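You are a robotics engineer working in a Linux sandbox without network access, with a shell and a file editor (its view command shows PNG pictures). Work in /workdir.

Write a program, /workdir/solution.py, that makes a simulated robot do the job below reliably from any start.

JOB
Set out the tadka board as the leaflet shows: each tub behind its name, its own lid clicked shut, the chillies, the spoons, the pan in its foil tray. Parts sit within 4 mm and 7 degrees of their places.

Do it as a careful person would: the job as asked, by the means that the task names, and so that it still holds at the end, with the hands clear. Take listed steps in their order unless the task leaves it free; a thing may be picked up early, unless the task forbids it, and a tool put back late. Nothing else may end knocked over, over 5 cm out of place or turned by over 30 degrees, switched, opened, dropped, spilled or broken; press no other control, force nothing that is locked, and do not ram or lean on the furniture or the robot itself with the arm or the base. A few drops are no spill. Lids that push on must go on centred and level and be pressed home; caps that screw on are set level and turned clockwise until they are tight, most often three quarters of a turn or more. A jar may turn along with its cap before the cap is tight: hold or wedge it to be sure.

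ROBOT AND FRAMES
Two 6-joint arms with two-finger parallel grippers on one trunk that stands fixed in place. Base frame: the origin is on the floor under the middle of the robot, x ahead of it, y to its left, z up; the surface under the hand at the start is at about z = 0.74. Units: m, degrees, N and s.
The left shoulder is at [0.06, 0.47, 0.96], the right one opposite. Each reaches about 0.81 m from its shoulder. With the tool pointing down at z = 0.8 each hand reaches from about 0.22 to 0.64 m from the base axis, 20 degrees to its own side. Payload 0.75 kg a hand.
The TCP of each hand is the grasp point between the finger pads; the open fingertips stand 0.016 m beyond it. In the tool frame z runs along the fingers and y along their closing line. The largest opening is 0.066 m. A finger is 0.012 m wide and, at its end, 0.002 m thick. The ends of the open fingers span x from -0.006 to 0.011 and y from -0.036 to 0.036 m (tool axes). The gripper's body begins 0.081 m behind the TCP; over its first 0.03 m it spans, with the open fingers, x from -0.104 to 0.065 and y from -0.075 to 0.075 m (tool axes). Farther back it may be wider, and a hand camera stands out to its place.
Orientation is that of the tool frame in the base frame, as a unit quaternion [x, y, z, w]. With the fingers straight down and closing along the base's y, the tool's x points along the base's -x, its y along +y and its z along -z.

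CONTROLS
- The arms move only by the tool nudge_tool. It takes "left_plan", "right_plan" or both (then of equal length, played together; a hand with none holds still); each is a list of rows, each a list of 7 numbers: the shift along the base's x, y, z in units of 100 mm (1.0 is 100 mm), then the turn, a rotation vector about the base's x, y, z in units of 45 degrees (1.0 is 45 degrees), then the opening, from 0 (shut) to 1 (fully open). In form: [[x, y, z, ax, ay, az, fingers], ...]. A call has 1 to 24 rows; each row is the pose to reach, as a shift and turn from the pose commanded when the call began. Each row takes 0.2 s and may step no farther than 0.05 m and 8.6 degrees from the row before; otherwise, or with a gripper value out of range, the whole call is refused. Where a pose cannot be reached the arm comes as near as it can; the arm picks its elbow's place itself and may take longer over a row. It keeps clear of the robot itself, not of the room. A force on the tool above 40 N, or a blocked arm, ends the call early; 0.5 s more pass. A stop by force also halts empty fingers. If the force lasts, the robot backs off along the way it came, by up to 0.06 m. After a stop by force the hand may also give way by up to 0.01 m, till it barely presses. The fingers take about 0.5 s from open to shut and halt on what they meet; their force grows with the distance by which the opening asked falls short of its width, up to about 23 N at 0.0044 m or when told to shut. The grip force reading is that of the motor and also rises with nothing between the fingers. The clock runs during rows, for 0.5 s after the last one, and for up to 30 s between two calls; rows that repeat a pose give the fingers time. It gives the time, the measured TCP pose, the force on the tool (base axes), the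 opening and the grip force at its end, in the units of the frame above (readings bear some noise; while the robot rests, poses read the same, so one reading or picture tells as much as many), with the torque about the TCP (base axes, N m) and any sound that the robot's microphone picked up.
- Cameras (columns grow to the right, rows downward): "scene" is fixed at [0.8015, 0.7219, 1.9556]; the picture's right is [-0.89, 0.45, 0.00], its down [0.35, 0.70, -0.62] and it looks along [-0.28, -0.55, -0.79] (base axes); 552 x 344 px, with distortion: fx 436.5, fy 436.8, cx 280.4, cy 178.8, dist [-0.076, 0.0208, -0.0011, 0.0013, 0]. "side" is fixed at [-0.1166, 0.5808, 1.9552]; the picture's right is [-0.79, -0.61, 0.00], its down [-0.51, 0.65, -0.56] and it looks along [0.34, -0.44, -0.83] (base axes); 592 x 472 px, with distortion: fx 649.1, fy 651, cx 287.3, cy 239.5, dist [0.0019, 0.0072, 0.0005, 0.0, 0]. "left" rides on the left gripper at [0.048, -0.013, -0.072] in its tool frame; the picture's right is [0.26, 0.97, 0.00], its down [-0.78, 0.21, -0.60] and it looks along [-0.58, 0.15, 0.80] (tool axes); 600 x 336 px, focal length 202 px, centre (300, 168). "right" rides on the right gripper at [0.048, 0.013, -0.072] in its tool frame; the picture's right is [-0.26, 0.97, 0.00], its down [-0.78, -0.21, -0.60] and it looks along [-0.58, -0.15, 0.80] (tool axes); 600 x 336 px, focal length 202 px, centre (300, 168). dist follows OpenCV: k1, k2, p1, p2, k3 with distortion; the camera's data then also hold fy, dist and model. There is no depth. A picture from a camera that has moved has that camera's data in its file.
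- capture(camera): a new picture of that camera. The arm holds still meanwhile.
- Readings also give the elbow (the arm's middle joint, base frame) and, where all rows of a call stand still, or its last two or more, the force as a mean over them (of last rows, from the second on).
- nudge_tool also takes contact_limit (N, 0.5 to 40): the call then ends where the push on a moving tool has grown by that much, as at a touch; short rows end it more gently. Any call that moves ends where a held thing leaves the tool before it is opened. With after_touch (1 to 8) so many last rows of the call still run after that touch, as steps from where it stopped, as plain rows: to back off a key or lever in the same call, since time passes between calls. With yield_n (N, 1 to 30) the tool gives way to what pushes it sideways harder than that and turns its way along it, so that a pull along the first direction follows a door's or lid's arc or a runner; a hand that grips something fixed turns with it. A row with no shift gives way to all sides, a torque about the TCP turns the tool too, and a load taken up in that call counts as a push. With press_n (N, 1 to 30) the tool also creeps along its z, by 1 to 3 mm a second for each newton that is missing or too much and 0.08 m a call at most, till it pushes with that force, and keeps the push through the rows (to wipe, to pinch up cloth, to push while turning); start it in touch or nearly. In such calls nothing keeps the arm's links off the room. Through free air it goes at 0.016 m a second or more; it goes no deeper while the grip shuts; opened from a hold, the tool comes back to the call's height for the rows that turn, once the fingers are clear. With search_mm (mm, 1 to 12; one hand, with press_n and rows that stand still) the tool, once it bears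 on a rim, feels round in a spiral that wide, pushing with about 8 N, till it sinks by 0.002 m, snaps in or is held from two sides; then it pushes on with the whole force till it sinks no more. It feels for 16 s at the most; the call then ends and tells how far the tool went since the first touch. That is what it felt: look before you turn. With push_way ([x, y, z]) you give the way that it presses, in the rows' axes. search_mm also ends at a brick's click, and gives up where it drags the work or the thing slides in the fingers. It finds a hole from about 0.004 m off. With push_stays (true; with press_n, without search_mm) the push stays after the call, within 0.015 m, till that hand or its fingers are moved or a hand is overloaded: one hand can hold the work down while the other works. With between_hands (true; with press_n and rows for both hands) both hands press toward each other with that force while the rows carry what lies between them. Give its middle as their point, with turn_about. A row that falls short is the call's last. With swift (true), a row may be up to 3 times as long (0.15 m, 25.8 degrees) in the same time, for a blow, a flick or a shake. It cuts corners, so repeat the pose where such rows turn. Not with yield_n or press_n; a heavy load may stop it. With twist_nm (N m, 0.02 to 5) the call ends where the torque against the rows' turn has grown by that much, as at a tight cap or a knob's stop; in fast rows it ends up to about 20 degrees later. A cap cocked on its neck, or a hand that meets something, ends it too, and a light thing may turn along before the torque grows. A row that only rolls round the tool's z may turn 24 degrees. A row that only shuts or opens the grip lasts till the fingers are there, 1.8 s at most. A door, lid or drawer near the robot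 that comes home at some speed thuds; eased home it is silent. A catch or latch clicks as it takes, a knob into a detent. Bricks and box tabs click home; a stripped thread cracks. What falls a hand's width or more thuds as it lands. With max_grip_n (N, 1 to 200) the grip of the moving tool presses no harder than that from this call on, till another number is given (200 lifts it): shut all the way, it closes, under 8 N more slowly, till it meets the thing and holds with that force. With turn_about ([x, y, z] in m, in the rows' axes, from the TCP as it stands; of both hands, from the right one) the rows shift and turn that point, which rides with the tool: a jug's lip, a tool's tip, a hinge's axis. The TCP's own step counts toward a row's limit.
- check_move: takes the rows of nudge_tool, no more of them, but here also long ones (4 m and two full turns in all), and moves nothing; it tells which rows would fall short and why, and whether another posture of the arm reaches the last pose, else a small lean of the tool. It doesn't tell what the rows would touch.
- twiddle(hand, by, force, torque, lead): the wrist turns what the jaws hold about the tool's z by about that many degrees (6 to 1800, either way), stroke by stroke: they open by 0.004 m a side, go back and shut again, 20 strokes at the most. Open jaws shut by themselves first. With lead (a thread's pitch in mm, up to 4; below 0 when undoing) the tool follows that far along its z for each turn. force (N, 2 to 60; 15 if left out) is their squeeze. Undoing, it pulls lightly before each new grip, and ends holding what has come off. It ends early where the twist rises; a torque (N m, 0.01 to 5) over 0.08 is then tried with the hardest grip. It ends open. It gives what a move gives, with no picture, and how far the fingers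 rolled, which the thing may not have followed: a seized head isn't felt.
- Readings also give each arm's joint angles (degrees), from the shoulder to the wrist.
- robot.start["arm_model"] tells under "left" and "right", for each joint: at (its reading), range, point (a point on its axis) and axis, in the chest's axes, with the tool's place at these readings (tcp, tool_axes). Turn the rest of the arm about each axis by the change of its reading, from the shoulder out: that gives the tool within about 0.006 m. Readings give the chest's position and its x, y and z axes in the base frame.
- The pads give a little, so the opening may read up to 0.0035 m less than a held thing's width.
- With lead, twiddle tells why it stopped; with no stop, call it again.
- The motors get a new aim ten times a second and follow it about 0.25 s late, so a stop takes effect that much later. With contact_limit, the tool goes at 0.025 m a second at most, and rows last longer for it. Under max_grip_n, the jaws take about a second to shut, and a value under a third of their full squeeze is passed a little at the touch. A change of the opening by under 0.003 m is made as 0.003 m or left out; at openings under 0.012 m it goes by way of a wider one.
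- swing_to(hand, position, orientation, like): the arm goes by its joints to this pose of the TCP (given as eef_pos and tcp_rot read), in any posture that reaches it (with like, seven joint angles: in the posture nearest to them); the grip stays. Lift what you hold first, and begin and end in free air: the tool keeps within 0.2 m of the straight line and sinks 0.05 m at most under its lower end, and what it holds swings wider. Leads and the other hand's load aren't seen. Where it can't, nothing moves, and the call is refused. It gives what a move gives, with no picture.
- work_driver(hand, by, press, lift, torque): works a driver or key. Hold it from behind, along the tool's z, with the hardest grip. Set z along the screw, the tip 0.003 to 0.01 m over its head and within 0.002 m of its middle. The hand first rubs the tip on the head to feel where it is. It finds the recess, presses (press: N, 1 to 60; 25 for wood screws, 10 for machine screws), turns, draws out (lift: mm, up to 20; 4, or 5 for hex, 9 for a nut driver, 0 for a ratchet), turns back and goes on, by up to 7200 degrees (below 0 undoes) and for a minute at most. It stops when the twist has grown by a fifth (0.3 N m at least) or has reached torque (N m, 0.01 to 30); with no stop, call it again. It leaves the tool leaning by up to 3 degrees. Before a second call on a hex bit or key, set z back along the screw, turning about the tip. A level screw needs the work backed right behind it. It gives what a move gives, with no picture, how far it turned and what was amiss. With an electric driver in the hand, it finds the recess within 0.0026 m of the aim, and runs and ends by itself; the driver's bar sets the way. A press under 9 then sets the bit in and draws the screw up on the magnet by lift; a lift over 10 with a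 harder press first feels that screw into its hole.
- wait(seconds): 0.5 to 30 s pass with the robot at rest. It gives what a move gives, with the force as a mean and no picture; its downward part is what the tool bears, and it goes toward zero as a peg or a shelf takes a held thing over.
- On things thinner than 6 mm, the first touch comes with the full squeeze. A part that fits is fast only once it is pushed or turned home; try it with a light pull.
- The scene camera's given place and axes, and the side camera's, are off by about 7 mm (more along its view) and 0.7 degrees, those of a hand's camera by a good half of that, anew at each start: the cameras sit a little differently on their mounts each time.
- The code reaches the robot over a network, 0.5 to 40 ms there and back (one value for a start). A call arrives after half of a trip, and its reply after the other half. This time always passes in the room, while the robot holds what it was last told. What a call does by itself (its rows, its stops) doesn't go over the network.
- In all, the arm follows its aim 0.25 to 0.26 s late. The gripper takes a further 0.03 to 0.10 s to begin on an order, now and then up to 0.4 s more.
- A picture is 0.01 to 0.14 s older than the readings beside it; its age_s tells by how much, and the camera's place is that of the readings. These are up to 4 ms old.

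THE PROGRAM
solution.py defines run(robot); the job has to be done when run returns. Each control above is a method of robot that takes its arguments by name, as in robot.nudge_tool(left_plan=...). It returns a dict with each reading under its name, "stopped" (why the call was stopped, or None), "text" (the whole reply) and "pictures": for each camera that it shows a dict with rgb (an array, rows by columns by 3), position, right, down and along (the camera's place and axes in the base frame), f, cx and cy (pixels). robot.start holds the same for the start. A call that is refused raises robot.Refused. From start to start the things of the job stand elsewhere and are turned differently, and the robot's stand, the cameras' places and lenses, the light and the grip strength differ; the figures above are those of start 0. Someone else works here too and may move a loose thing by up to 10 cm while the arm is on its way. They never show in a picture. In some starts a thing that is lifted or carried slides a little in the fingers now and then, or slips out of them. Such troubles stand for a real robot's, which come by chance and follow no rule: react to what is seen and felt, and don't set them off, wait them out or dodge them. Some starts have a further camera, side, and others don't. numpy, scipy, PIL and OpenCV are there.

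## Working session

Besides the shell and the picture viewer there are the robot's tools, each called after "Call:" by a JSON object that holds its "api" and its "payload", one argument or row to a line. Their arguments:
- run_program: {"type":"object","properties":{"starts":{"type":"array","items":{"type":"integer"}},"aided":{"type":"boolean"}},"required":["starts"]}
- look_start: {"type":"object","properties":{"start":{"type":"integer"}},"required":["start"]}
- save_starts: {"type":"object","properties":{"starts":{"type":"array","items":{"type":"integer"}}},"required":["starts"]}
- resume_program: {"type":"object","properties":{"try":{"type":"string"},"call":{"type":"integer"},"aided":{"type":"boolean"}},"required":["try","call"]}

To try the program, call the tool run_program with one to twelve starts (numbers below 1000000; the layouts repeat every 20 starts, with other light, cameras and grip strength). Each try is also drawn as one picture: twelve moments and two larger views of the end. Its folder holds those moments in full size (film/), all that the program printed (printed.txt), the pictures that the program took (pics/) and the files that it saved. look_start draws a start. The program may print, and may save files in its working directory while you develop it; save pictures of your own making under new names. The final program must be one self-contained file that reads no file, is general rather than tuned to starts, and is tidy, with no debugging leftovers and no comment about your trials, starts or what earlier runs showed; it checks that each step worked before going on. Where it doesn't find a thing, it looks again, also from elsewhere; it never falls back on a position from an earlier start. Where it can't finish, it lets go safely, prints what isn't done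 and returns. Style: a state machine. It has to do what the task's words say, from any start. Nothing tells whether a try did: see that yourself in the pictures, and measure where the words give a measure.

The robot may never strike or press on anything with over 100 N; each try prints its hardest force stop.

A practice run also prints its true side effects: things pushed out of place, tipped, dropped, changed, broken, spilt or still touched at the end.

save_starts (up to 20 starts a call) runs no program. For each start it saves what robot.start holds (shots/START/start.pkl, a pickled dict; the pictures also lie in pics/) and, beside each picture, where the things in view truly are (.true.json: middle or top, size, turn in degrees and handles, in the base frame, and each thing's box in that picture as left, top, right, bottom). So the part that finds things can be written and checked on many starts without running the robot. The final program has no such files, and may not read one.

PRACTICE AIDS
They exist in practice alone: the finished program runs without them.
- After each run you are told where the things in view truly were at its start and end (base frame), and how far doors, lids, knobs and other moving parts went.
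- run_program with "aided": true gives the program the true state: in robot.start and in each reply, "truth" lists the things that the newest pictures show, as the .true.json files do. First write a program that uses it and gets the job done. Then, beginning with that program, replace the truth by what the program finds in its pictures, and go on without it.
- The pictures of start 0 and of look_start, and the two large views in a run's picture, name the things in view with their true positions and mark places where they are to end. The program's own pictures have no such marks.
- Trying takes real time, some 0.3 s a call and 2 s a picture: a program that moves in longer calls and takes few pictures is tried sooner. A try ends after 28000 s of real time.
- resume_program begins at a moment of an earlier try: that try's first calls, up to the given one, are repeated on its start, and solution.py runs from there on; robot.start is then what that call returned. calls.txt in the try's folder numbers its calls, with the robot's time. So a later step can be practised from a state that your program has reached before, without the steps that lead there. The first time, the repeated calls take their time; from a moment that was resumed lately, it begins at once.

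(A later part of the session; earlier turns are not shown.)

```bash
cd /workdir/dev; python3 - <<'E'
from ed import sub
sub('20_','"black": Paint((-0.3, -0.4, -0.3), saturation=(0.0, 0.22)),','"black": Paint((-1.1, -0.1, 0.55), saturation=(0.0, 0.22), contrast=0.08),')
sub('26_','''    def sits(self, board, strict):
        """Till it is shut''','''    def shape(self, eye):
        """Its edge does not show against its own tub."""
        outline = super().shape(eye)
        if self.place is None or self.base.place is None:
            return outline
        tub = self.base.body[0].placed(inverse(self.place) @ self.base.place)
        return outline[~tub.hides(eye, eye + 3 * (outline.points - eye), 0.0)]

    def sits(self, board, strict):
        """Till it is shut''')
s=open('b_black.py').read()
s=s.replace("        g=twisted(t,","        if kind=='lid brd': c.place=t; c.base.place=raised(t,-Lid.SEAT)\n        g=twisted(t,")
s=s.replace("    o=np.array(out)","        if not c.accepts(f): print('     rej',run,n,kind,'%.2f/%d paint %.2f'%(f.share,f.seen,f.painted),np.median(v.sample(v.hsv,v.project(apply(t,rings((15,12))))),0))\n    o=np.array(out)")
open('b_black.py','w').write(s)
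E
for c in black white red yellow green blue; do python3 b_black.py $c "[(old.channel,old.contrast)]" | grep -v Counter; done
```

```text
     rej 075_start82 106 lid mat 0.50/34 paint 0.74 [29.18  0.45 49.31]
     rej 075_start85 71 lid brd 0.58/43 paint 1.00 [223.66   0.13  54.54]
(-1.1, -0.1, 0.55) 0.08
    tub mat share [0.74 0.77 0.86] acc 1.00 paint [0.85 0.93] err [1.5 2.6 3.2]
    lid mat share [0.76 0.95 0.98] acc 0.96 paint [1. 1.] err [0.5 1.4 3.1]
    tub brd share [0.55 0.68 0.85] acc 1.00 paint [0.59 0.75] err [0.9 1.5 2. ]
    lid brd share [0.66 0.79 0.87] acc 0.98 paint [0.91 1.  ] err [0.8 1.9 2.7]
     rej 074_start47 74 lid brd 0.89/46 paint 0.17 [204.75   0.17 283.3 ]
     rej 074_start55 72 lid mat 1.00/60 paint 0.30 [200.34   0.24 293.73]
     rej 074_start55 94 lid brd 0.82/45 paint 0.11 [201.36   0.26 298.6 ]
     rej 074_start55 95 lid brd 1.00/53 paint 0.17 [197.13   0.25 291.89]
     rej 074_start55 119 lid brd 0.91/46 paint 0.13 [200.26   0.25 295.28]
     rej 074_start74 81 lid brd 1.00/49 paint 0.16 [198.98   0.15 276.88]
     rej 075_start82 53 tub mat 0.47/59 paint 1.00 [105.77   0.03 128.56]
     rej 075_start83 144 lid brd 0.69/45 paint 0.33 [199.58   0.15 268.37]
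     rej 075_start83 145 lid brd 1.00/52 paint 0.13 [201.66   0.21 287.53]
     rej 075_start83 146 lid brd 0.95/40 paint 0.25 [200.54   0.19 283.7 ]
     rej 075_start85 78 lid brd 1.00/53 paint 0.21 [195.76   0.19 282.35]
     rej 075_start88 82 lid brd 0.61/46 paint 1.00 [157.54   0.07 266.8 ]
     rej 075_start93 98 lid brd 0.84/45 paint 0.24 [197.02   0.18 269.83]
     rej 075_start93 99 lid brd 1.00/51 paint 0.18 [198.91   0.18 264.61]
     rej 075_start93 100 lid brd 0.88/42 paint 0.17 [198.72   0.18 255.75]
     rej 075_start97 86 lid mat 0.05/59 paint 1.00 [212.61   0.12 128.66]
(0.0, 0.4, 0.6) 0.12
    tub mat share [0.57 0.69 0.89] acc 0.96 paint [1. 1.] err [1.8 3.2 4.4]
    lid mat share [0.58 0.92 0.98] acc 0.91 paint [0.38 1.  ] err [0.6 1.4 2.3]
    tub brd share [0.65 0.79 0.89] acc 1.00 paint [0.91 1.  ] err [0.8 1.1 1.3]
    lid brd share [0.71 0.83 0.94] acc 0.78 paint [0.16 1.  ] err [0.7 1.4 2.2]
     rej 074_start55 63 lid mat 0.00/60 paint 0.00 [211.12   0.14 182.69]
     rej 075_start95 66 lid brd 0.52/46 paint 0.43 [354.73   0.34 193.35]
(0.7, -0.7, 0.0) 0.12
    tub mat share [0.84 0.89 0.92] acc 1.00 paint [0.82 0.86] err [1.9 3.4 3.8]
    lid mat share [0.14 0.72 0.98] acc 0.86 paint [0.22 0.98] err [1.  1.7 2.2]
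    tub brd share [0.83 0.85 0.88] acc 1.00 paint [0.85 0.91] err [0.6 1.3 1.8]
    lid brd share [0.68 0.77 0.87] acc 0.98 paint [0.65 1.  ] err [1.  2.1 4.3]
     rej 074_start55 54 lid brd 1.00/40 paint 0.33 [ 64.04   0.64 229.44]
     rej 074_start55 81 lid brd 0.70/37 paint 0.14 [ 62.98   0.62 225.51]
(0.0, 0.7, -0.7) 0.12
    tub mat share [0.83 0.85 0.9 ] acc 1.00 paint [0.81 0.86] err [1.5 3.1 3.9]
    lid mat share [0.98 0.98 0.98] acc 1.00 paint [1. 1.] err [1.1 1.1 1.1]
    tub brd share [0.65 0.71 0.8 ] acc 1.00 paint [0.89 0.91] err [1.5 1.9 2.2]
    lid brd share [0.71 0.8  0.92] acc 0.97 paint [0.83 1.  ] err [1.2 2.  4.3]
(-0.7, 0.7, 0.0) 0.12
    tub mat share [0.71 0.72 0.8 ] acc 1.00 paint [0.77 0.82] err [1.4 2.2 2.3]
    lid mat share [0.95 0.96 0.97] acc 1.00 paint [1. 1.] err [0.7 1.2 1.4]
    tub brd share [0.58 0.67 0.74] acc 1.00 paint [0.46 0.6 ] err [1.1 1.5 2.4]
    lid brd share [0.91 0.96 1.  ] acc 1.00 paint [0.8 1. ] err [1.  1.7 3.1]
(-0.7, 0.0, 0.7) 0.12
    tub mat share [0.64 0.8  0.89] acc 1.00 paint [0.71 0.85] err [1.7 2.4 3.1]
    lid mat share [0.98 1.   1.  ] acc 1.00 paint [1. 1.] err [0.7 1.  1.2]
    tub brd share [0.64 0.71 0.85] acc 1.00 paint [0.59 0.8 ] err [0.7 1.6 2. ]
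    lid brd share [0.82 0.89 0.96] acc 1.00 paint [1. 1.] err [0.7 1.6 2.4]
```

```bash
cd /workdir/dev; python3 - <<'E'
from ed import sub
sub('20_','self.hsv = cv2.cvtColor((self.smooth + 4) / grey, cv2.COLOR_RGB2HSV)','self.hsv = cv2.cvtColor(np.minimum((self.smooth + 4) / grey, 255 / grey.max()), cv2.COLOR_RGB2HSV)')
sub('20_','(37, 60), (0.45, 1.0)','(37, 68), (0.4, 1.0)')
E
for c in white red yellow; do python3 b_black.py $c "[(old.channel,old.contrast)]" | grep -v Counter; done; cd ..; dev/part.sh 075_start84 "red lid|INSPECT" 200 | grep -A3 "red lid p\|^[A-Z]" | grep "label\|^[A-Z]" | tail -20; python3 dev/tubs.py 075 2>/dev/null | head -40 || true
```

```text
     rej 075_start82 53 tub mat 0.47/59 paint 1.00 [105.77   0.03 128.56]
     rej 075_start88 82 lid brd 0.61/46 paint 1.00 [  0.     0.   245.72]
     rej 075_start97 86 lid mat 0.05/59 paint 1.00 [212.61   0.12 128.66]
(0.0, 0.4, 0.6) 0.12
    tub mat share [0.57 0.69 0.89] acc 0.96 paint [1. 1.] err [1.8 3.2 4.4]
    lid mat share [0.58 0.92 0.98] acc 0.95 paint [1. 1.] err [0.6 1.4 2.3]
    tub brd share [0.65 0.79 0.89] acc 1.00 paint [1. 1.] err [0.8 1.1 1.3]
    lid brd share [0.71 0.83 0.94] acc 0.98 paint [1. 1.] err [0.7 1.4 2.2]
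     rej 074_start55 63 lid mat 0.00/60 paint 0.00 [211.12   0.14 182.69]
     rej 075_start95 66 lid brd 0.52/46 paint 0.43 [354.73   0.34 193.35]
(0.7, -0.7, 0.0) 0.12
    tub mat share [0.84 0.89 0.92] acc 1.00 paint [0.82 0.86] err [1.9 3.4 3.8]
    lid mat share [0.14 0.72 0.98] acc 0.86 paint [0.22 0.98] err [1.  1.7 2.2]
    tub brd share [0.83 0.85 0.88] acc 1.00 paint [0.85 0.91] err [0.6 1.3 1.8]
    lid brd share [0.68 0.77 0.87] acc 0.98 paint [0.65 1.  ] err [1.  2.1 4.3]
     rej 075_start91 91 lid brd 0.57/37 paint 1.00 [ 50.66   0.69 181.17]
(0.0, 0.7, -0.7) 0.12
    tub mat share [0.84 0.85 0.9 ] acc 1.00 paint [0.84 0.9 ] err [1.5 3.1 3.9]
    lid mat share [0.98 0.98 0.98] acc 1.00 paint [1. 1.] err [1.1 1.1 1.1]
    tub brd share [0.65 0.73 0.8 ] acc 1.00 paint [0.89 0.93] err [1.5 1.9 2.2]
    lid brd share [0.7  0.78 0.92] acc 0.98 paint [0.98 1.  ] err [1.3 2.1 4.2]
PLAN red lid #257 t381
GRASP red lid #259 t387
PRESS red lid #273 t409
 label -4.0 True
INSPECT #724 t1018
 label 1.0 True
 label -6.0 True
 label -3.0 True
PLAN red lid #738 t1052
 label -4.0 True
INSPECT #747 t1074
 label 0.0 True
 label -6.0 True
 label -2.0 True
PLAN red lid #756 t1086
 label -4.0 True
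INSPECT #765 t1111
 label 0.0 True
 label -6.0 True
 label -3.0 True
start80 yel -1>-1>-1 | gre 1>1>1 | red 1>1>0 | bla 0>0>0 | whi -1>-1>-1 | blu 0>0>0
start82 yel -1>-1>-2 | gre 0>0>0 | red 1>1>1 | bla -1>0 | whi -2>-2>-2 | blu 1>1>1
start83 yel 1>-2>-2 | gre 2>2>2 | red 2>2>2 | bla 0>-11>-11>-11>-11>-9>3 | whi -1>-2>-2 | blu 1>1>1
start84 yel 0>0>0 | gre 0>0>0 | red -4>-5>-5 | bla -2>-2>-2 | whi -2>-2>-2 | blu 0>1>1
start85 yel 0>-1>-1 | gre 0>0>0 | red 1>1>1 | bla -2>-2>-2 | whi -2>-2>-2 | blu 1>1>1
start88 yel -1>-1>-1 | gre 1>1>1 | red 2>1>2 | bla -1>-1>-1 | whi 0>-1>-1 | blu 1>0>0
start91 yel -1>-2>-2 | gre 1>2>1 | red 2>1>1 | bla 0>0>0 | whi 0>0>0 | blu 1>-1>-1
start93 yel -2>-5>-3 | gre 1>1>1 | red -1>0>-1 | bla -1>0>-1 | whi -2>-2>-2 | blu 0>0>0
start94 yel -1>-1>-1 | gre 0>0>1 | red 2>2>1 | bla -2>-2>-2 | whi -1>-1>-1 | blu 1>1>1
start95 yel 1>0>0 | gre 1>1>1 | red 0>0>0 | bla 0>0>0 | whi -1>-1>-2 | blu 0>0>0
start96 yel 0>1>1 | gre 1>0>0 | red 1>1>1 | bla -1>1>1 | whi -2>-2>-2 | blu 1>1>1
start97 yel -1>1>1 | gre 1>1>1 | red 1>2>2 | bla -1>-1>-1 | whi -1>-2>-2 | blu 0>0>0
```

```bash
cd /workdir; dev/part.sh 075_start94 "spoon" 190 | head -60
```

```text
PLAN medium spoon #481 t666
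 left head 8->89 lean 35 off 0mm 0d cpu 0.3
 refit medium spoon p108 ok 0.93/111 change r[ 0.2 0.1 -2.4] s[-0.2 0.2 0.4] 
GRASP medium spoon #483 t670
 w 10.3 g 29.4
 held p109 0.95/56 r[ 0. -1.4 0.2] s[-0.2 0.2 -0.7] w 10.3 
 held p110 0.98/55 r[-0.1 -1.1 0.2] s[ 0. 0.1 -0.9] w 10.3 
 lower [0. 0.] -> 0.8 r[-0.4 -0.2 -0. ] s[ 0.5 -0.4 1.8] [0.6, -0.6, 1.1]
 refit medium spoon p111 ok 0.95/110 change r[0. 0. 1.3] s[ 0.5 3.8 -0.5] miss r[0. 0. 1.3] s[ 0.5 3.8 -0.5] 
 refit medium spoon p113 ok 0.87/238 change r[-1.8 -0. -0.8] s[ 0.8 -0.6 -0.3] miss r[-1.8 -0.1 -0.8] s[ 0.9 -0.6 -0.3] 
PLAN small spoon #507 t708
 left head 7->89 lean 40 off 0mm 0d cpu 0.2
 refit small spoon p114 ok 0.86/86 change r[-0.3 -0.1 -1.4] s[-1. -0.4 -0.1] 
GRASP small spoon #509 t712
 w 10.3 g 29.1
 held p115 0.97/58 r[ 0.1 -1.8 -0. ] s[-0.6 0.1 -0.8] w 10.3 
 held p116 0.95/60 r[ 0.4 1.4 -0.3] s[ 1. -0.1 -2.1] w 10.3 
 lower [0. 0.] -> 32.8 r[-0.3 -0.6 -0.4] s[-0.4 -2.5 33.8] [-1.1, -0.2, 22.5]
 held p117 0.96/54 r[ 0.2 -4.6 -0.1] s[-1.4 0.2 -1.9] w 10.3 
 lower [0. 1.2] -> 32.8 r[-0.5 -0.9 -0.7] s[-0.1 -2.9 33.8] [0.6, -5.0, 21.7]
 held p118 0.91/53 r[ 0.6 -6.3 -0.4] s[-1.7 0.4 -3. ] w 10.5 
 lower [ 0. -1.2] -> 31.4 r[-0.4 -0.6 -0.5] s[-0.9 -4.2 32.4] [-2.4, -1.7, 19.5]
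 held p119 0.61/62 r[ 0.3 -2.3 -0.2] s[-2.6 0. 2. ] w 10.5 
 held p120 0.49/57 r[ 0.3 -2.3 -0.2] s[-2.6 0. 2. ] w 10.5 
 lower [0. 2.4] -> 26.8 r[-0.5 -0.5 -0.4] s[-0.2 0.4 27.8] [0.0, -2.8, 12.9]
 held p121 0.49/59 r[ 0.3 -2.3 -0.2] s[-2.6 0. 2. ] w 10.5 
 held p122 0.49/61 r[ 0.3 -2.3 -0.2] s[-2.6 0. 2. ] w 10.5 
 lower [ 0. -2.4] -> 0.4 r[ 0.2 0. -0. ] s[-0.3 -2.7 1.4] [1.6, -0.6, 2.5]
 refit small spoon p123 FAIL ... change r[0. 0. 0.] s[0. 0. 0.] miss r[0. 0. 0.] s[0. 0. 0.] 
 refit small spoon p125 FAIL ... change r[0. 0. 0.] s[0. 0. 0.] miss r[ 0. 0. -0.] s[-0. 0. 0.] 
 LOST small spoon
FIND small spoon #561 t770
 refit small spoon p128 FAIL ... change r[0. 0. 0.] s[0. 0. 0.] miss r[0. 0. 0.] s[-0. 0. 0.] 
 search small spoon [291. 143. 748.] tilt 86
 missing [] cpu 2
PLAN large spoon #568 t781
 left head 6->89 lean 35 off 0mm 0d cpu 0.4
 refit large spoon p129 ok 0.97/145 change r[-0. -0.1 -0.3] s[-0.6 0.3 0.4] 
GRASP large spoon #570 t787
 w 10.3 g 29.0
 held p130 0.96/56 r[ 0. -1.7 0.1] s[0.2 0.2 0.7] w 10.3 
 held p131 0.97/58 r[ 0.2 -1.3 0.1] s[0.6 0.1 0.3] w 10.3 
 lower [0. 0.] -> 0.1 r[ 0.2 -0.1 -0. ] s[-0.2 -0. 1.1] [0.3, -0.7, 6.6]
 refit large spoon p132 ok 0.94/143 change r[-0.8 0.1 1.1] s[-0.2 0.3 0.2] miss r[-0.8 0.1 1.1] s[-0.2 0.3 0.2] 
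PLAN small spoon #588 t810
 LOST small spoon
 !! Setback no grasp will do
RECOVER small spoon #588 t810
FIND small spoon #591 t815
 refit small spoon p135 FAIL ... change r[0. 0. 0.] s[0. 0. 0.] miss r[0. 0. 0.] s[-0. 0. 0.] 
 search small spoon [241. 121. 753.] tilt 0
 missing [] cpu 2
PLAN small spoon #598 t830
 !! Setback no grasp will do
RECOVER small spoon #598 t830
PLAN small spoon #598 t830
 !! Setback no grasp will do
RECOVER small spoon #598 t830
PLAN small spoon #598 t830
 LOST small spoon
```

```bash
cd /workdir; for r in runs/07[45]_*; do echo -n "$(basename $r): "; awk '/^[A-Z]/{p=$2" "$3} /lower/{ if ($0 !~ /lower \[0. 0.\]/) {printf "%s; ", p} }' $r/log.txt; echo; done; grep -h -A8 "^SET_DOWN.*spoon" runs/075_*/log.txt | grep "held" | awk '{gsub(/r\[|s\[|\]/," "); print $5,$7,$9}' | python3 -c "
import sys,numpy as np
a=np.array([[float(x) for x in l.split()] for l in sys.stdin]); print(len(a),np.percentile(a,[2,16,50,84,98],0))"
```

```text
074_start47: cumin tub; 
074_start49: hing tub; green lid; 
074_start52: ghee tub; ghee tub; yellow lid; green lid; middle chilli; middle chilli; small spoon; small spoon; 
074_start55: right chilli; medium spoon; medium spoon; medium spoon; medium spoon; medium spoon; 
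074_start61: black lid; black lid; black lid; black lid; black lid; black lid; black lid; black lid; blue lid; right chilli; small spoon; 
074_start66: cumin tub; 
074_start70: cumin tub; cumin tub; medium spoon; medium spoon; small spoon; large spoon; 
074_start74: yellow lid; 
075_start80: cumin tub; mustard tub; middle chilli; right chilli; right chilli; right chilli; right chilli; 
075_start82: hing tub; 
075_start83: ghee tub; ghee tub; ghee tub; ghee tub; ghee tub; yellow lid; yellow lid; yellow lid; yellow lid; yellow lid; yellow lid; black lid; black lid; black lid; black lid; black lid; black lid; black lid; black lid; black lid; black lid; black lid; black lid; black lid; black lid; black lid; black lid; middle chilli; 
075_start84: small spoon; small spoon; 
075_start85: yellow lid; green lid; green lid; middle chilli; middle chilli; right chilli; right chilli; right chilli; right chilli; 
075_start88: ghee tub; mustard tub; mustard tub; left chilli; large spoon; 
075_start91: middle chilli; right chilli; right chilli; right chilli; right chilli; right chilli; 
075_start93: ghee tub; yellow lid; yellow lid; yellow lid; yellow lid; yellow lid; red lid; large spoon; 
075_start94: hing tub; mustard tub; garlic tub; garlic tub; small spoon; small spoon; small spoon; small spoon; right chilli; right chilli; right chilli; (most recent; (most recent; (most recent; 
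075_start95: left chilli; left chilli; right chilli; medium spoon; medium spoon; 
075_start96: black lid; middle chilli; right chilli; right chilli; small spoon; 
075_start97: yellow lid; yellow lid; yellow lid; yellow lid; left chilli; 
91 [[-3.8  -2.1  -2.34]
 [-1.96 -0.8  -1.2 ]
 [-0.6   0.2  -0.2 ]
 [ 1.4   1.    0.8 ]
 [ 4.86  3.32  2.  ]]
```

```bash
cd /workdir/dev; cat > b1.py <<'E'
from util import *
run='075_start94'; ims=[]
for n in (109,110,115,116,117,118,119,121):
    v=vw(run,n); sp=make('medium spoon' if n<112 else 'small spoon'); P=v.tool@v.r['held']
    im,proj=closeup(v,apply(P,[0,0,.035]),.16,350,gamma=.7); text(im,str(n))
    o=sp.shape(apply(inverse(P),v.eye)).placed(P)
    for p in proj(o.points): cv2.circle(im,tuple(np.rint(p).astype(int).tolist()),1,(0,255,0),-1)
    o=BOARD_OUTLINE.placed(v.r['board'])
    for p in proj(o.points): cv2.circle(im,tuple(np.rint(p).astype(int).tolist()),1,(255,0,255),-1)
    ims.append(im)
sheet('p',ims,4)
E
python3 b1.py
```

```text
(no output)
```

View /workdir/view/p.png

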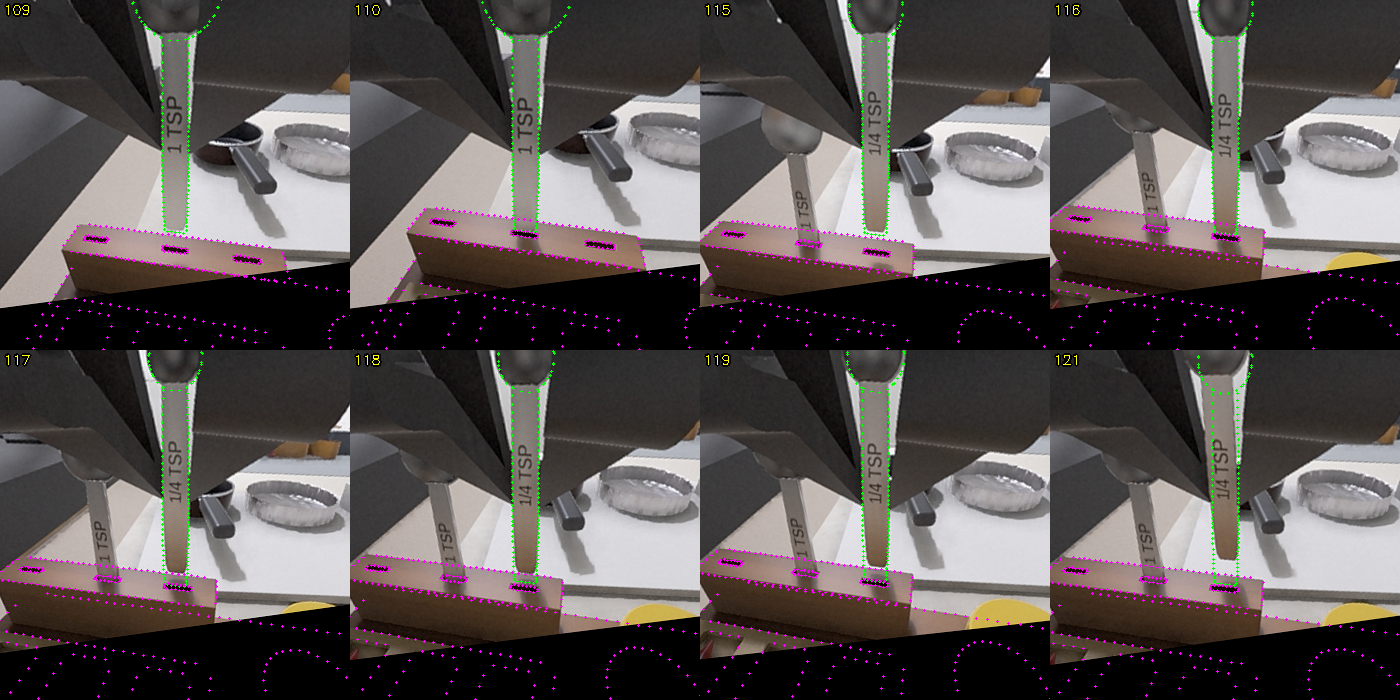

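```bash
cd /workdir; cat > dev/nud.py <<'E'
import sys,glob,re,collections
out=collections.defaultdict(list); n=collections.Counter()
for f in sorted(sum((glob.glob(f'/workdir/runs/{a}*/log.txt') for a in sys.argv[1:]),[])):
    run=f.split('/')[-2][4:].replace('start',''); head=''; cur=None
    for l in open(f):
        if 'head' in l and '->' in l: head=l.split()[0][0]+l.split()[2].split('->')[1]+'/'+l.split()[4]
        if l[0].isupper():
            if cur and cur[1]:
                k=cur[0].split()[-1]; n[k]+=1
                if len(cur[1])>1: out[k].append(f"{run} {cur[0].split()[0]} {head}: "+' '.join(f'{h:.0f}' for _,h in cur[1])+f' <{cur[1][-1][0]}>')
            cur=(' '.join(l.split()[1:3]),[]) if l.startswith('SET_DOWN') else None
        m=re.match(r'\s+lower \[(.*?)\] -> (\S+)',l)
        if m and cur: cur[1].append((' '.join(m[1].split()),float(m[2])))
for k,v in out.items(): print(k,len(v),'of',n[k]); print('   '+'\n   '.join(v))
E
python3 dev/nud.py 075
```

```text
tub 10 of 75
   80 cumin r-1/20: 13 1 <0. 1.2>
   80 mustard r-1/10: 14 -0 <0. 1.2>
   82 hing r-0/20: 15 1 <0. 1.2>
   83 ghee r15/20: 17 13 12 14 12 -0 <1.6 0.>
   88 ghee r-16/30: 13 0 <0. 1.2>
   88 mustard r-1/10: 14 14 2 <0. -1.2>
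   93 ghee r-15/30: 18 -0 <0. 1.2>
   94 hing r74/40: 13 -0 <0. 1.2>
   94 mustard r44/20: 14 0 <0. 1.2>
   94 garlic r74/20: 13 15 1 <0. -1.2>
chilli 14 of 47
   80 middle l23/20: 7 5 <0. 1.2>
   80 right l-1/20: 6 6 6 6 5 <0. -2.4>
   83 middle l0/10: 8 5 <0. 1.2>
   85 middle l3/10: 6 7 4 <0. -1.2>
   85 right l3/30: 6 6 6 6 5 <0. -2.4>
   88 left l-1/10: 6 5 <0. 1.2>
   91 middle l23/20: 9 4 <0. 1.2>
   91 right l-0/30: 6 7 10 8 7 5 <1.6 0.>
   94 right l89/13neg: 6 7 6 6 <0. 2.4>
   95 left l0/10: 7 9 3 <0. -1.2>
   95 right l0/30: 8 4 <0. 1.2>
   96 middle l1/10: 6 3 <0. 1.2>
   96 right l1/10: 9 9 4 <0. -1.2>
   97 left l-183/10: 6 3 <0. 1.2>
lid 9 of 76
   83 yellow r15/20: 9 9 9 6 9 9 1 <-1.6 0.>
   83 black r195/10: 5 6 6 5 7 6 5 6 7 <0. -3.6>
   83 black r195/10: 9 4 8 5 4 4 5 7 7 <0. -3.6>
   85 yellow r48/20: 8 0 <0. 1.2>
   85 green r33/20: 9 9 1 <0. -1.2>
   93 yellow r15/20: 4 7 7 8 9 0 <1.6 0.>
   93 red r90/20: 4 2 <0. 1.2>
   96 black r76/20: 7 3 <0. 1.2>
   97 yellow r12/20: 10 9 10 9 0 <0. -2.4>
spoon 6 of 37
   84 small l0/55: 33 12 1 <0. -1.2>
   88 large l-1/35: 34 0 <0. 1.2>
   93 large l-0/53: 33 0 <0. 1.2>
   94 small l89/40: 33 33 31 27 0 <0. -2.4>
   95 medium l0/30: 11 33 -0 <0. -1.2>
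   96 small l1/54: 7 0 <0. 1.2>
```

```bash
cd /workdir; grep -A7 "^ALIGN" runs/075_*/log.txt | cut -c1-200 | sed -E 's/(ok|FAIL) ([0-9.]+\/[0-9]+ ){4,}/\1 ... /; s/ +/ /g; s/runs.075_start//; s/.log.txt//' | head -50; grep -h "POKES" runs/075_*/log.txt | cut -c1-250 | head -70
```

```text
83:ALIGN black lid #660 t766
83-CHECK black lid #668 t781
83- refit black lid p140 ok 0.70/60 change r[-0. 0. -0.] s[-1.4 -0.5 0.3] miss r[ 4.5 0.1 -45. ] s[ 1. -2. -1.8] 
83- label 2.0 True
83-PLAN white lid #670 t782
83- right head -30->195 lean 10 off 0mm 45d cpu 1.4
83-APPROACH white lid #670 t782
83- refit white lid p141 ok 1.00/60 change r[-0. 0. -0.] s[-0.6 1. 0.3] 
--
93:ALIGN yellow lid #303 t391
93-CHECK yellow lid #311 t402
93- refit yellow lid p75 ok 0.75/40 change r[ 0. 0. -0.] s[1.6 1.5 0.1] miss r[ 4.5 -3.4 -44.7] s[ 0.4 1. -1.3] 
93- label 5.0 True
93:ALIGN yellow lid #313 t403
93-CHECK yellow lid #323 t414
93- refit yellow lid p77 ok 0.80/59 change r[ 0. -0. 0.] s[-0.8 -0.9 0.3] miss r[ 4.5 -3.4 -44.7] s[ 1.3 0.2 -1. ] 
93- label -2.0 True
93-PLAN green lid #325 t415
93- right head -120->105 lean 20 off 0mm 45d cpu 1.1
93-APPROACH green lid #325 t415
93- refit green lid p78 ok 1.00/59 change r[-0. 0. -0.] s[ 0.6 -0.3 -0.4] 
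  POKES now 9/9y10
  POKES now 6/6y10
  POKES (56.6 8.5) 6/5y11 1/1y12 | (57.7 7.9) 1/0y12 0/0y12 | (57.3 6.9) 1/0y12 1/0y12 | (57.4 7.9) 0/0y12 1/0y12 | (58.0 6.6) 1/0y12 1/0y12 | now 1/0y12
  POKES now 7/6y11
  POKES (57.3 6.9) 0/0y11 1/0y10 | (57.4 7.2) 0/0y11 0/0y10 | (57.1 7.1) 0/0y10 0/0y10 | (57.2 7.1) 0/0y10 0/0y10 | (57.8 6.9) 0/0y10 0/0y10 | now 0/0y10
  POKES now 8/8y12
  POKES (55.3 8.4) 7/6y13 7/6y12 | (57.2 8.9) 5/5y13 6/5y12 | (56.6 7.7) 6/5y13 6/5y12 | (56.6 7.9) 5/5y12 5/5y13 | (57.4 7.6) 6/5y13 6/5y13 | now 6/5y13
  POKES (56.4 7.6) 5/5y13 6/5y12 | (57.4 8.1) 6/5y13 6/5y13 | (56.4 7.5) 5/5y13 5/5y12 | (56.6 7.5) 5/6y13 5/5y13 | (56.9 7.6) 5/5y13 5/5y13 | now 5/5y13
  POKES (56.7 7.5) 5/5y13 5/5y13 | (57.4 7.5) 5/5y13 5/5y13 | (56.1 7.6) 5/5y13 5/5y13 | (56.7 7.6) 5/5y13 5/5y13 | (54.6 7.4) 5/6y13 5/5y13 | now 5/5y13
  POKES (56.5 7.3) 5/5y13 0/1y12 | (57.4 6.6) 0/1y12 0/1y12 | (56.5 6.3) 0/1y12 0/1y12 | (57.0 6.3) 0/1y12 0/1y12 | (56.9 6.2) 0/1y13 0/1y12 | now 0/1y12
  POKES now 8/7y11
  POKES (56.1 8.6) 6/6y8 7/6y8 | (57.5 7.8) 5/5y8 0/0y8 | (56.6 6.9) 0/0y8 0/0y8 | (57.1 7.0) 0/0y8 0/0y8 | (57.5 6.9) 0/0y9 0/0y9 | now 0/0y9
  POKES now 7/6y11
  POKES (57.5 8.0) 1/0y12 1/0y12 | (58.2 7.7) 1/0y12 1/0y12 | (57.7 8.2) 1/0y12 1/0y12 | (57.9 9.1) 0/0y12 1/0y12 | (58.9 7.8) 0/0y12 1/0y12 | now 1/0y12
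  POKES now 8/8y12
  POKES (56.6 8.4) 7/7y12 7/7y12 | (57.1 7.8) 6/5y12 6/5y12 | (56.7 9.7) 7/4y13 7/4y14 | (56.5 8.2) 6/5y13 6/5y13 | (57.5 8.0) 6/6y12 7/6y12 | now 7/6y12
  POKES (56.8 7.3) 5/5y12 6/5y12 | (56.9 7.5) 6/5y12 7/6y12 | (56.3 7.2) 5/5y12 6/5y12 | (56.0 7.4) 6/6y13 7/7y13 | (56.6 7.0) 6/7y12 6/6y12 | now 6/6y12
  POKES (56.0 7.4) 6/6y12 6/7y12 | (57.0 7.0) 5/6y12 6/6y12 | (55.5 7.3) 5/6y12 6/6y12 | (56.6 6.8) 6/6y12 6/6y12 | (56.6 7.0) 6/6y12 6/6y12 | now 6/6y12
  POKES (56.4 6.8) 5/5y12 5/5y12 | (56.9 7.0) 5/5y12 5/5y12 | (56.3 6.6) 5/6y12 5/5y12 | (55.3 7.0) 5/5y13 5/5y13 | (53.9 6.7) 5/6y13 5/6y13 | now 5/6y13
  POKES (56.4 6.9) 5/6y12 5/5y12 | (57.1 6.8) 5/6y12 5/5y13 | (56.3 6.5) 5/5y12 5/5y12 | (56.6 6.8) 5/6y12 6/7y12 | (54.7 6.9) 5/6y12 5/6y12 | now 5/6y12
  POKES (56.5 7.0) 5/5y12 5/5y12 | (57.1 7.1) 5/6y12 6/7y12 | (56.4 6.7) 4/5y12 5/5y12 | (56.7 6.6) 5/6y12 5/6y12 | (55.6 6.4) 5/6y12 5/6y12 | now 5/6y12
  POKES now 0/0y11
  POKES now 5/4y10
  POKES (57.8 7.4) 0/0y11 0/0y11 | (58.2 8.3) 0/0y11 0/0y11 | (58.7 6.6) 0/0y11 0/0y11 | (58.5 7.8) 0/0y11 0/0y11 | (59.1 6.6) 0/0y11 0/0y11 | now 0/0y11
  POKES now 7/7y11
  POKES (56.1 8.2) 8/7y10 7/7y9 | (57.1 7.3) 6/5y10 7/7y11 | (56.1 8.0) 8/7y10 7/7y9 | (56.6 7.3) 7/6y9 7/7y8 | (56.7 7.3) 8/7y8 7/7y7 | now 7/7y7
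  POKES (55.9 7.9) 7/7y7 7/7y6 | (56.8 7.2) 7/6y7 7/7y7 | (55.8 7.8) 8/7y6 7/7y6 | (56.5 7.2) 7/6y5 7/7y5 | (55.6 7.2) 6/6y4 7/6y4 | now 8/6y4
  POKES (55.7 7.1) 6/6y4 7/6y5 | (56.7 7.0) 7/7y7 8/7y7 | (56.0 7.3) 8/8y6 8/7y4 | (56.2 7.1) 8/8y5 8/7y6 | (55.5 7.0) 8/8y5 7/7y4 | now 8/7y4
  POKES (55.6 7.4) 7/7y4 8/7y4 | (56.0 7.1) 7/7y5 7/7y5 | (56.0 7.7) 8/7y5 8/7y4 | (56.1 7.1) 8/8y5 8/8y5 | (55.2 7.2) 8/8y5 7/7y4 | now 8/7y6
  POKES (54.3 7.4) 7/7y8 7/7y8 | (55.9 7.7) 7/7y8 7/7y8 | (55.5 6.7) 6/7y8 7/6y8 | (56.9 7.3) 6/7y8 6/6y8 | (56.1 6.5) 6/7y8 6/6y8 | now 6/6y8
  POKES (56.0 7.0) 6/7y8 6/6y8 | (56.8 7.1) 6/7y8 6/7y8 | (56.0 6.4) 6/7y8 6/7y8 | (56.7 6.8) 6/7y8 6/7y8 | (56.2 6.6) 6/7y8 6/7y8 | now 6/7y8
  POKES (55.9 6.7) 6/7y8 6/6y8 | (57.0 6.8) 6/7y8 6/7y8 | (55.9 6.5) 6/7y8 6/7y8 | (56.7 6.8) 6/7y8 6/7y8 | (56.2 6.4) 6/7y8 6/7y8 | now 6/7y8
  POKES (55.9 6.6) 6/7y7 6/7y7 | (56.9 6.8) 6/7y7 6/7y7 | (56.2 6.4) 6/7y7 6/6y7 | (56.8 6.8) 6/7y7 6/7y7 | (55.7 6.6) 6/7y7 6/7y7 | now 6/7y7
  POKES (56.1 7.0) 6/7y7 6/7y7 | (56.8 6.9) 6/7y7 6/7y7 | (56.1 6.9) 6/7y7 7/7y7 | (56.8 6.6) 7/7y8 7/7y8 | (56.0 6.7) 6/7y7 6/6y7 | now 7/7y6
  POKES now 6/6y11
  POKES (55.2 7.6) 6/6y10 6/6y10 | (57.1 8.4) 1/1y11 1/1y12 | (56.6 6.4) 0/1y12 1/1y12 | (56.8 6.0) 0/1y12 1/1y12 | (57.3 6.0) 0/1y12 1/1y12 | now 1/1y12
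  POKES now 7/6y11
  POKES (56.7 8.5) 6/6y12 7/6y12 | (56.8 8.1) 6/5y12 6/5y12 | (56.1 8.2) 7/6y12 6/6y12 | (57.0 8.0) 5/5y12 6/5y12 | (56.9 8.2) 6/6y13 7/6y13 | now 7/6y13
  POKES (56.3 7.8) 5/5y13 6/4y12 | (56.8 7.8) 6/5y12 7/6y12 | (56.0 7.1) 6/5y12 6/6y12 | (54.7 8.3) 6/6y13 6/5y13 | (55.8 7.4) 6/6y13 7/7y13 | now 7/7y13
  POKES (56.3 7.4) 5/5y12 5/5y12 | (57.2 7.4) 5/5y12 6/5y12 | (56.4 7.2) 5/5y12 5/5y12 | (56.8 7.1) 5/5y12 5/5y12 | (54.5 7.0) 5/6y12 5/5y12 | now 5/5y12
  POKES (56.4 7.0) 5/5y12 5/5y12 | (57.1 7.5) 5/5y12 5/5y12 | (56.2 6.6) 5/5y12 5/5y12 | (54.5 7.2) 5/6y12 5/5y12 | (54.7 6.6) 5/6y12 5/5y12 | now 5/5y12
  POKES (56.6 6.9) 5/5y12 5/5y12 | (56.5 7.3) 5/5y12 5/5y12 | (52.6 6.8) 5/5y12 5/5y12 | (52.4 6.8) 5/6y13 5/6y12 | (53.7 7.0) 5/6y12 5/6y12 | now 5/5y12
  POKES (56.2 6.5) 5/5y12 5/5y12 | (56.9 7.5) 5/5y12 5/5y12 | (56.4 6.3) 5/5y12 5/5y12 | (52.1 6.9) 5/5y12 5/5y12 | (54.0 6.6) 5/5y12 5/5y12 | now 5/5y12
  POKES now 7/7y11
  POKES (55.9 9.4) 7/5y12 7/4y13 | (56.6 7.9) 6/6y13 7/6y13 | (56.4 8.0) 6/6y12 7/6y12 | (56.4 7.4) 7/6y13 7/6y13 | (57.1 7.6) 6/6y13 7/6y13 | now 7/6y13
  POKES (56.3 7.4) 6/5y12 6/5y12 | (56.9 7.5) 6/5y12 6/5y12 | (56.0 7.3) 6/5y12 6/5y12 | (56.0 7.5) 6/6y12 6/5y12 | (55.7 6.9) 5/6y12 6/5y12 | now 6/5y12
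  POKES (56.4 6.9) 5/5y12 6/5y12 | (57.2 7.3) 5/5y12 5/5y12 | (55.5 7.1) 5/5y12 5/5y12 | (56.7 7.3) 5/5y12 6/5y12 | (56.5 6.9) 5/5y12 6/5y12 | now 6/5y12
  POKES (56.3 7.1) 5/5y12 5/5y12 | (55.5 7.6) 5/5y12 5/5y12 | (55.8 6.8) 5/5y12 5/5y12 | (51.9 7.2) 5/6y12 5/5y12 | (51.2 6.7) 5/6y12 5/5y12 | now 5/5y12
  POKES (56.4 6.6) 5/5y12 5/5y12 | (56.7 7.3) 5/6y12 5/5y12 | (55.2 6.7) 5/5y12 5/5y12 | (54.0 6.8) 5/6y13 5/6y12 | (53.4 6.6) 5/6y12 5/5y12 | now 5/5y12
  POKES (56.7 6.9) 0/1y12 0/1y12 | (57.3 5.7) 0/1y12 0/1y12 | (56.9 5.7) 0/1y12 0/1y12 | (57.1 5.7) 0/1y12 0/1y12 | (57.4 5.6) 0/1y12 0/1y12 | now 0/1y12
  POKES now 7/5y11
  POKES (56.6 7.5) 5/5y11 5/5y10 | (57.7 6.6) 0/0y10 0/0y10 | (56.9 6.6) 0/0y10 0/0y10 | (57.2 6.4) 0/0y10 0/0y10 | (57.8 6.6) 0/0y10 0/0y10 | now 0/0y10
```

```bash
cd /workdir; cat exp/x21.py; cat dev/pk.py | head -30
cd dev; python3 - <<'E'
from ed import sub
sub('26_','''        heights = np.linspace(self.socket + 4 * MM, self.drop, 1 + math.ceil((self.socket - self.drop) / (11 * MM)))
        return [pose(height * UP) for height in heights]''','''        mouth = max(self.drop, self.socket - 5.5 * MM)
        heights = np.linspace(mouth, self.drop, 1 + math.ceil((mouth - self.drop) / (11 * MM)))
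        return [pose(height * UP) for height in (self.socket + 4 * MM, *heights)]''')
sub('26_','''    socket, drop = TRAY_TOP - TRAY_FLOOR + 1 * MM, 3.5 * MM''','''    socket, stuck_above, drop = TRAY_TOP - TRAY_FLOOR + 1 * MM, 9 * MM, 3.5 * MM''')
sub('60_','''        for tool in tools[1:]:
            for _ in range(4):''','''        for tool, most_over in zip(tools[1:], itertools.chain([self.part.first_touch], itertools.repeat(8 * MM))):
            for _ in range(4):''')
sub('60_','''            if over > 8 * MM:''','''            if over > most_over:''')
sub('26_','''    stuck_above = 5.5 * MM                      # from what height above its place it counts as not in
''','''    first_touch = 8 * MM                        # by how much the hand stays high if it lands on the rim
    stuck_above = 5.5 * MM                      # from what height above its place it counts as not in
''')
sub('26_','''    socket, stuck_above, drop = 9.5 * MM, 3.8 * MM, -1 * MM''','''    socket, first_touch, stuck_above, drop = 9.5 * MM, 4.2 * MM, 3.8 * MM, -1 * MM''')
sub('26_','''    socket, drop = RAIL_TOP - SLOT_FLOOR, -1 * MM''','''    socket, first_touch, drop = RAIL_TOP - SLOT_FLOOR, 4 * MM, -1 * MM''')
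sub('60_','''    def label_askew(self, part):''','''    def label_askew(self, part, most=3.5 * DEG):''')
sub('60_','''        return turn * (abs(turn) > 4.5 * DEG)''','''        return turn * (abs(turn) > most)''')
sub('60_','''self.in_place(part) and not self.label_askew(part)''','''self.in_place(part) and not self.label_askew(part, 6.5 * DEG)''')
E
```

```text
_bb=Job.bring_board
def _x(s):
    for p in s.scene.parts:
        if p not in (s.scene.foil,s.scene.pan): s.tries[p]=MOST_TRIES
    return _bb(s)
Job.bring_board=_x
_MAX=900
"""pk.py RUNGLOB: force of each poke from the wrist's torque"""
from util import *
import re
def wrist_force(h,r):
    q=readq(h,r); T,J=forward(h,q); tau=np.r_[r[h+'_ft_torque'],r[h+'_contact_force']]@J
    return tau,T,J
for run in sorted(sum((glob.glob(f'/workdir/runs/{g}*') for g in sys.argv[1:]),[])):
    L=pickle.load(open(run+'/log.pkl','rb')); txt=open(run+'/log.txt').read()
    for m in list(re.finditer(r'COAX foil tray #(\d+).*?CHECK foil tray #(\d+)',txt,re.S))[:2]:
        a,b=int(m[1]),int(m[2]); out=[]; prev=None
        idx=[i for i in range(a,b+1) if L[i][0]=='nudge_tool']; h='left' if L[idx[-1]][1].get('left_plan') else 'right'
        def st(i):
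            for n,k,r in L[i::-1]:
                t=[t for t in r.get('truth') or [] if 'foil' in t['name']]
                if t: return t[0]
        for i in idx:
            r=L[i][2]; p=np.array(L[i][1].get(h+'_plan') or [[0]*7]); t=st(i)
            if L[i][1].get(h+'_plan') and r[h+'_gripper_width']<.004 and len(p) in(3,4,5) and abs(p[-1,2])<.12 and norm(p[-1,:2])>.04 and r[h+'_eef_pos'][2]<.79 and i+1<len(L) and np.array(L[i+1][1][h+'_plan'])[-1,2]>.1:
                tau,T,J=wrist_force(h,r); tip=apply(T,FINGER_EDGES[1])-T[:3,3]; Jt=(lever(tip)@J)[3:]; d=unit((T[:3,3]-np.array(t['centre']))*(1,1,0))
                t2=st(i+1); out.append(f"{-tau[4]/(d@Jt[:,4]):.1f}{'*' if t2['tilt']<2 else ''}")
                if t2['tilt']<2: break
        print(run[-11:],h[0],' '.join(out),end=' || ')
        if out and out[-1][-1]=='*': break
    print()
```

```bash
cd /workdir; cat > exp/x22.py <<'E'
_bb=Job.bring_board
def _x(s):
    for p in s.scene.parts:
        if p is not s.scene.foil: s.tries[p]=MOST_TRIES
    return _bb(s)
Job.bring_board=_x
Job.inspect=lambda s: State.END
_MAX=420
def _T(s,name):
    for n,k,r in s.robot.log[::-1]:
        for t in r.get('truth') or []:
            if name in t['name']: return t
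def _ft(s):
    t,b=_T(s,'foil'),_T(s,'board')
    return t and b and '%d/%dy%d'%(round(t['centre'][2]*1000-765),t['tilt'],(t['yaw']-b['yaw'])%22.5)
def _tip(s,arm):
    p=apply(inverse(s.scene.board.place@s.scene.foil.goal)@arm.tool,FINGER_EDGES[1])/MM
    return '(%.1f %.1f)'%(norm(p[:2]),p[2])
Foil.POKES=Foil.LOW_SIDE+np.radians([0,20,0])
def _coax(self):
    foil, scene = self.part, self.scene
    self.tries[foil, State.COAX] += 1
    if self.tries[foil, State.COAX]>3: return State.END
    options = [(arm, skew, np.array([foil.poke(side, skew * DEG, 0.5) for side in foil.POKES]))
               for arm in self.arms for skew in (0, -15, 15, -30, 30)]
    scores = [ease(arm, scene.board.place @ pokes[:, -1], 0.0, [], scene.obstacles(foil)).min() / (15 + abs(skew))
              for arm, skew, pokes in options]
    arm, sk, pokes = options[np.argmax(scores)]
    self.transfer.arm = arm
    self.take_turn(arm)
    self.travel(arm, raised(scene.board.place @ pokes[0, 0], 0.04))
    self.look(arm)
    arm.set_opening(0.0, rows=2, max_grip_n=10)
    out=[arm.hand[0],sk,_ft(self)]
    for above, before, against in scene.board.place @ pokes:
        push=POKE_FORCE * unit(against[:3, 3] - before[:3, 3])
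        with contextlib.suppress(Slip):
            arm.move(above, blend(before, above, 0.15), stride=0.012, free=False)
            arm.settle(before, 1.5 * MM, 0.7 * MM, 3)
            arm.move(against, stride=0.003, free=False, push=push); out+=['|',_tip(self,arm),_ft(self)]
            arm.move(raised(against,4.5*MM), stride=0.01, free=False, push=push); out+=[_tip(self,arm),_ft(self)]
        with contextlib.suppress(Slip):
            arm.move(raised(before, 4.5*MM), above, stride=0.008, free=False); out+=[_ft(self)]
    print('P',*out)
    self.calibration.loosen_board(1 * MM)
    arm.move(raised(above, 0.04), stride=0.02)
    return State.CHECK
Job.coax=_coax
E
python3 dev/build.py dev/trace.py exp/x22.py; python3 -c "import ast;ast.parse(open('solution.py').read())"
```

```text
(no output)
```

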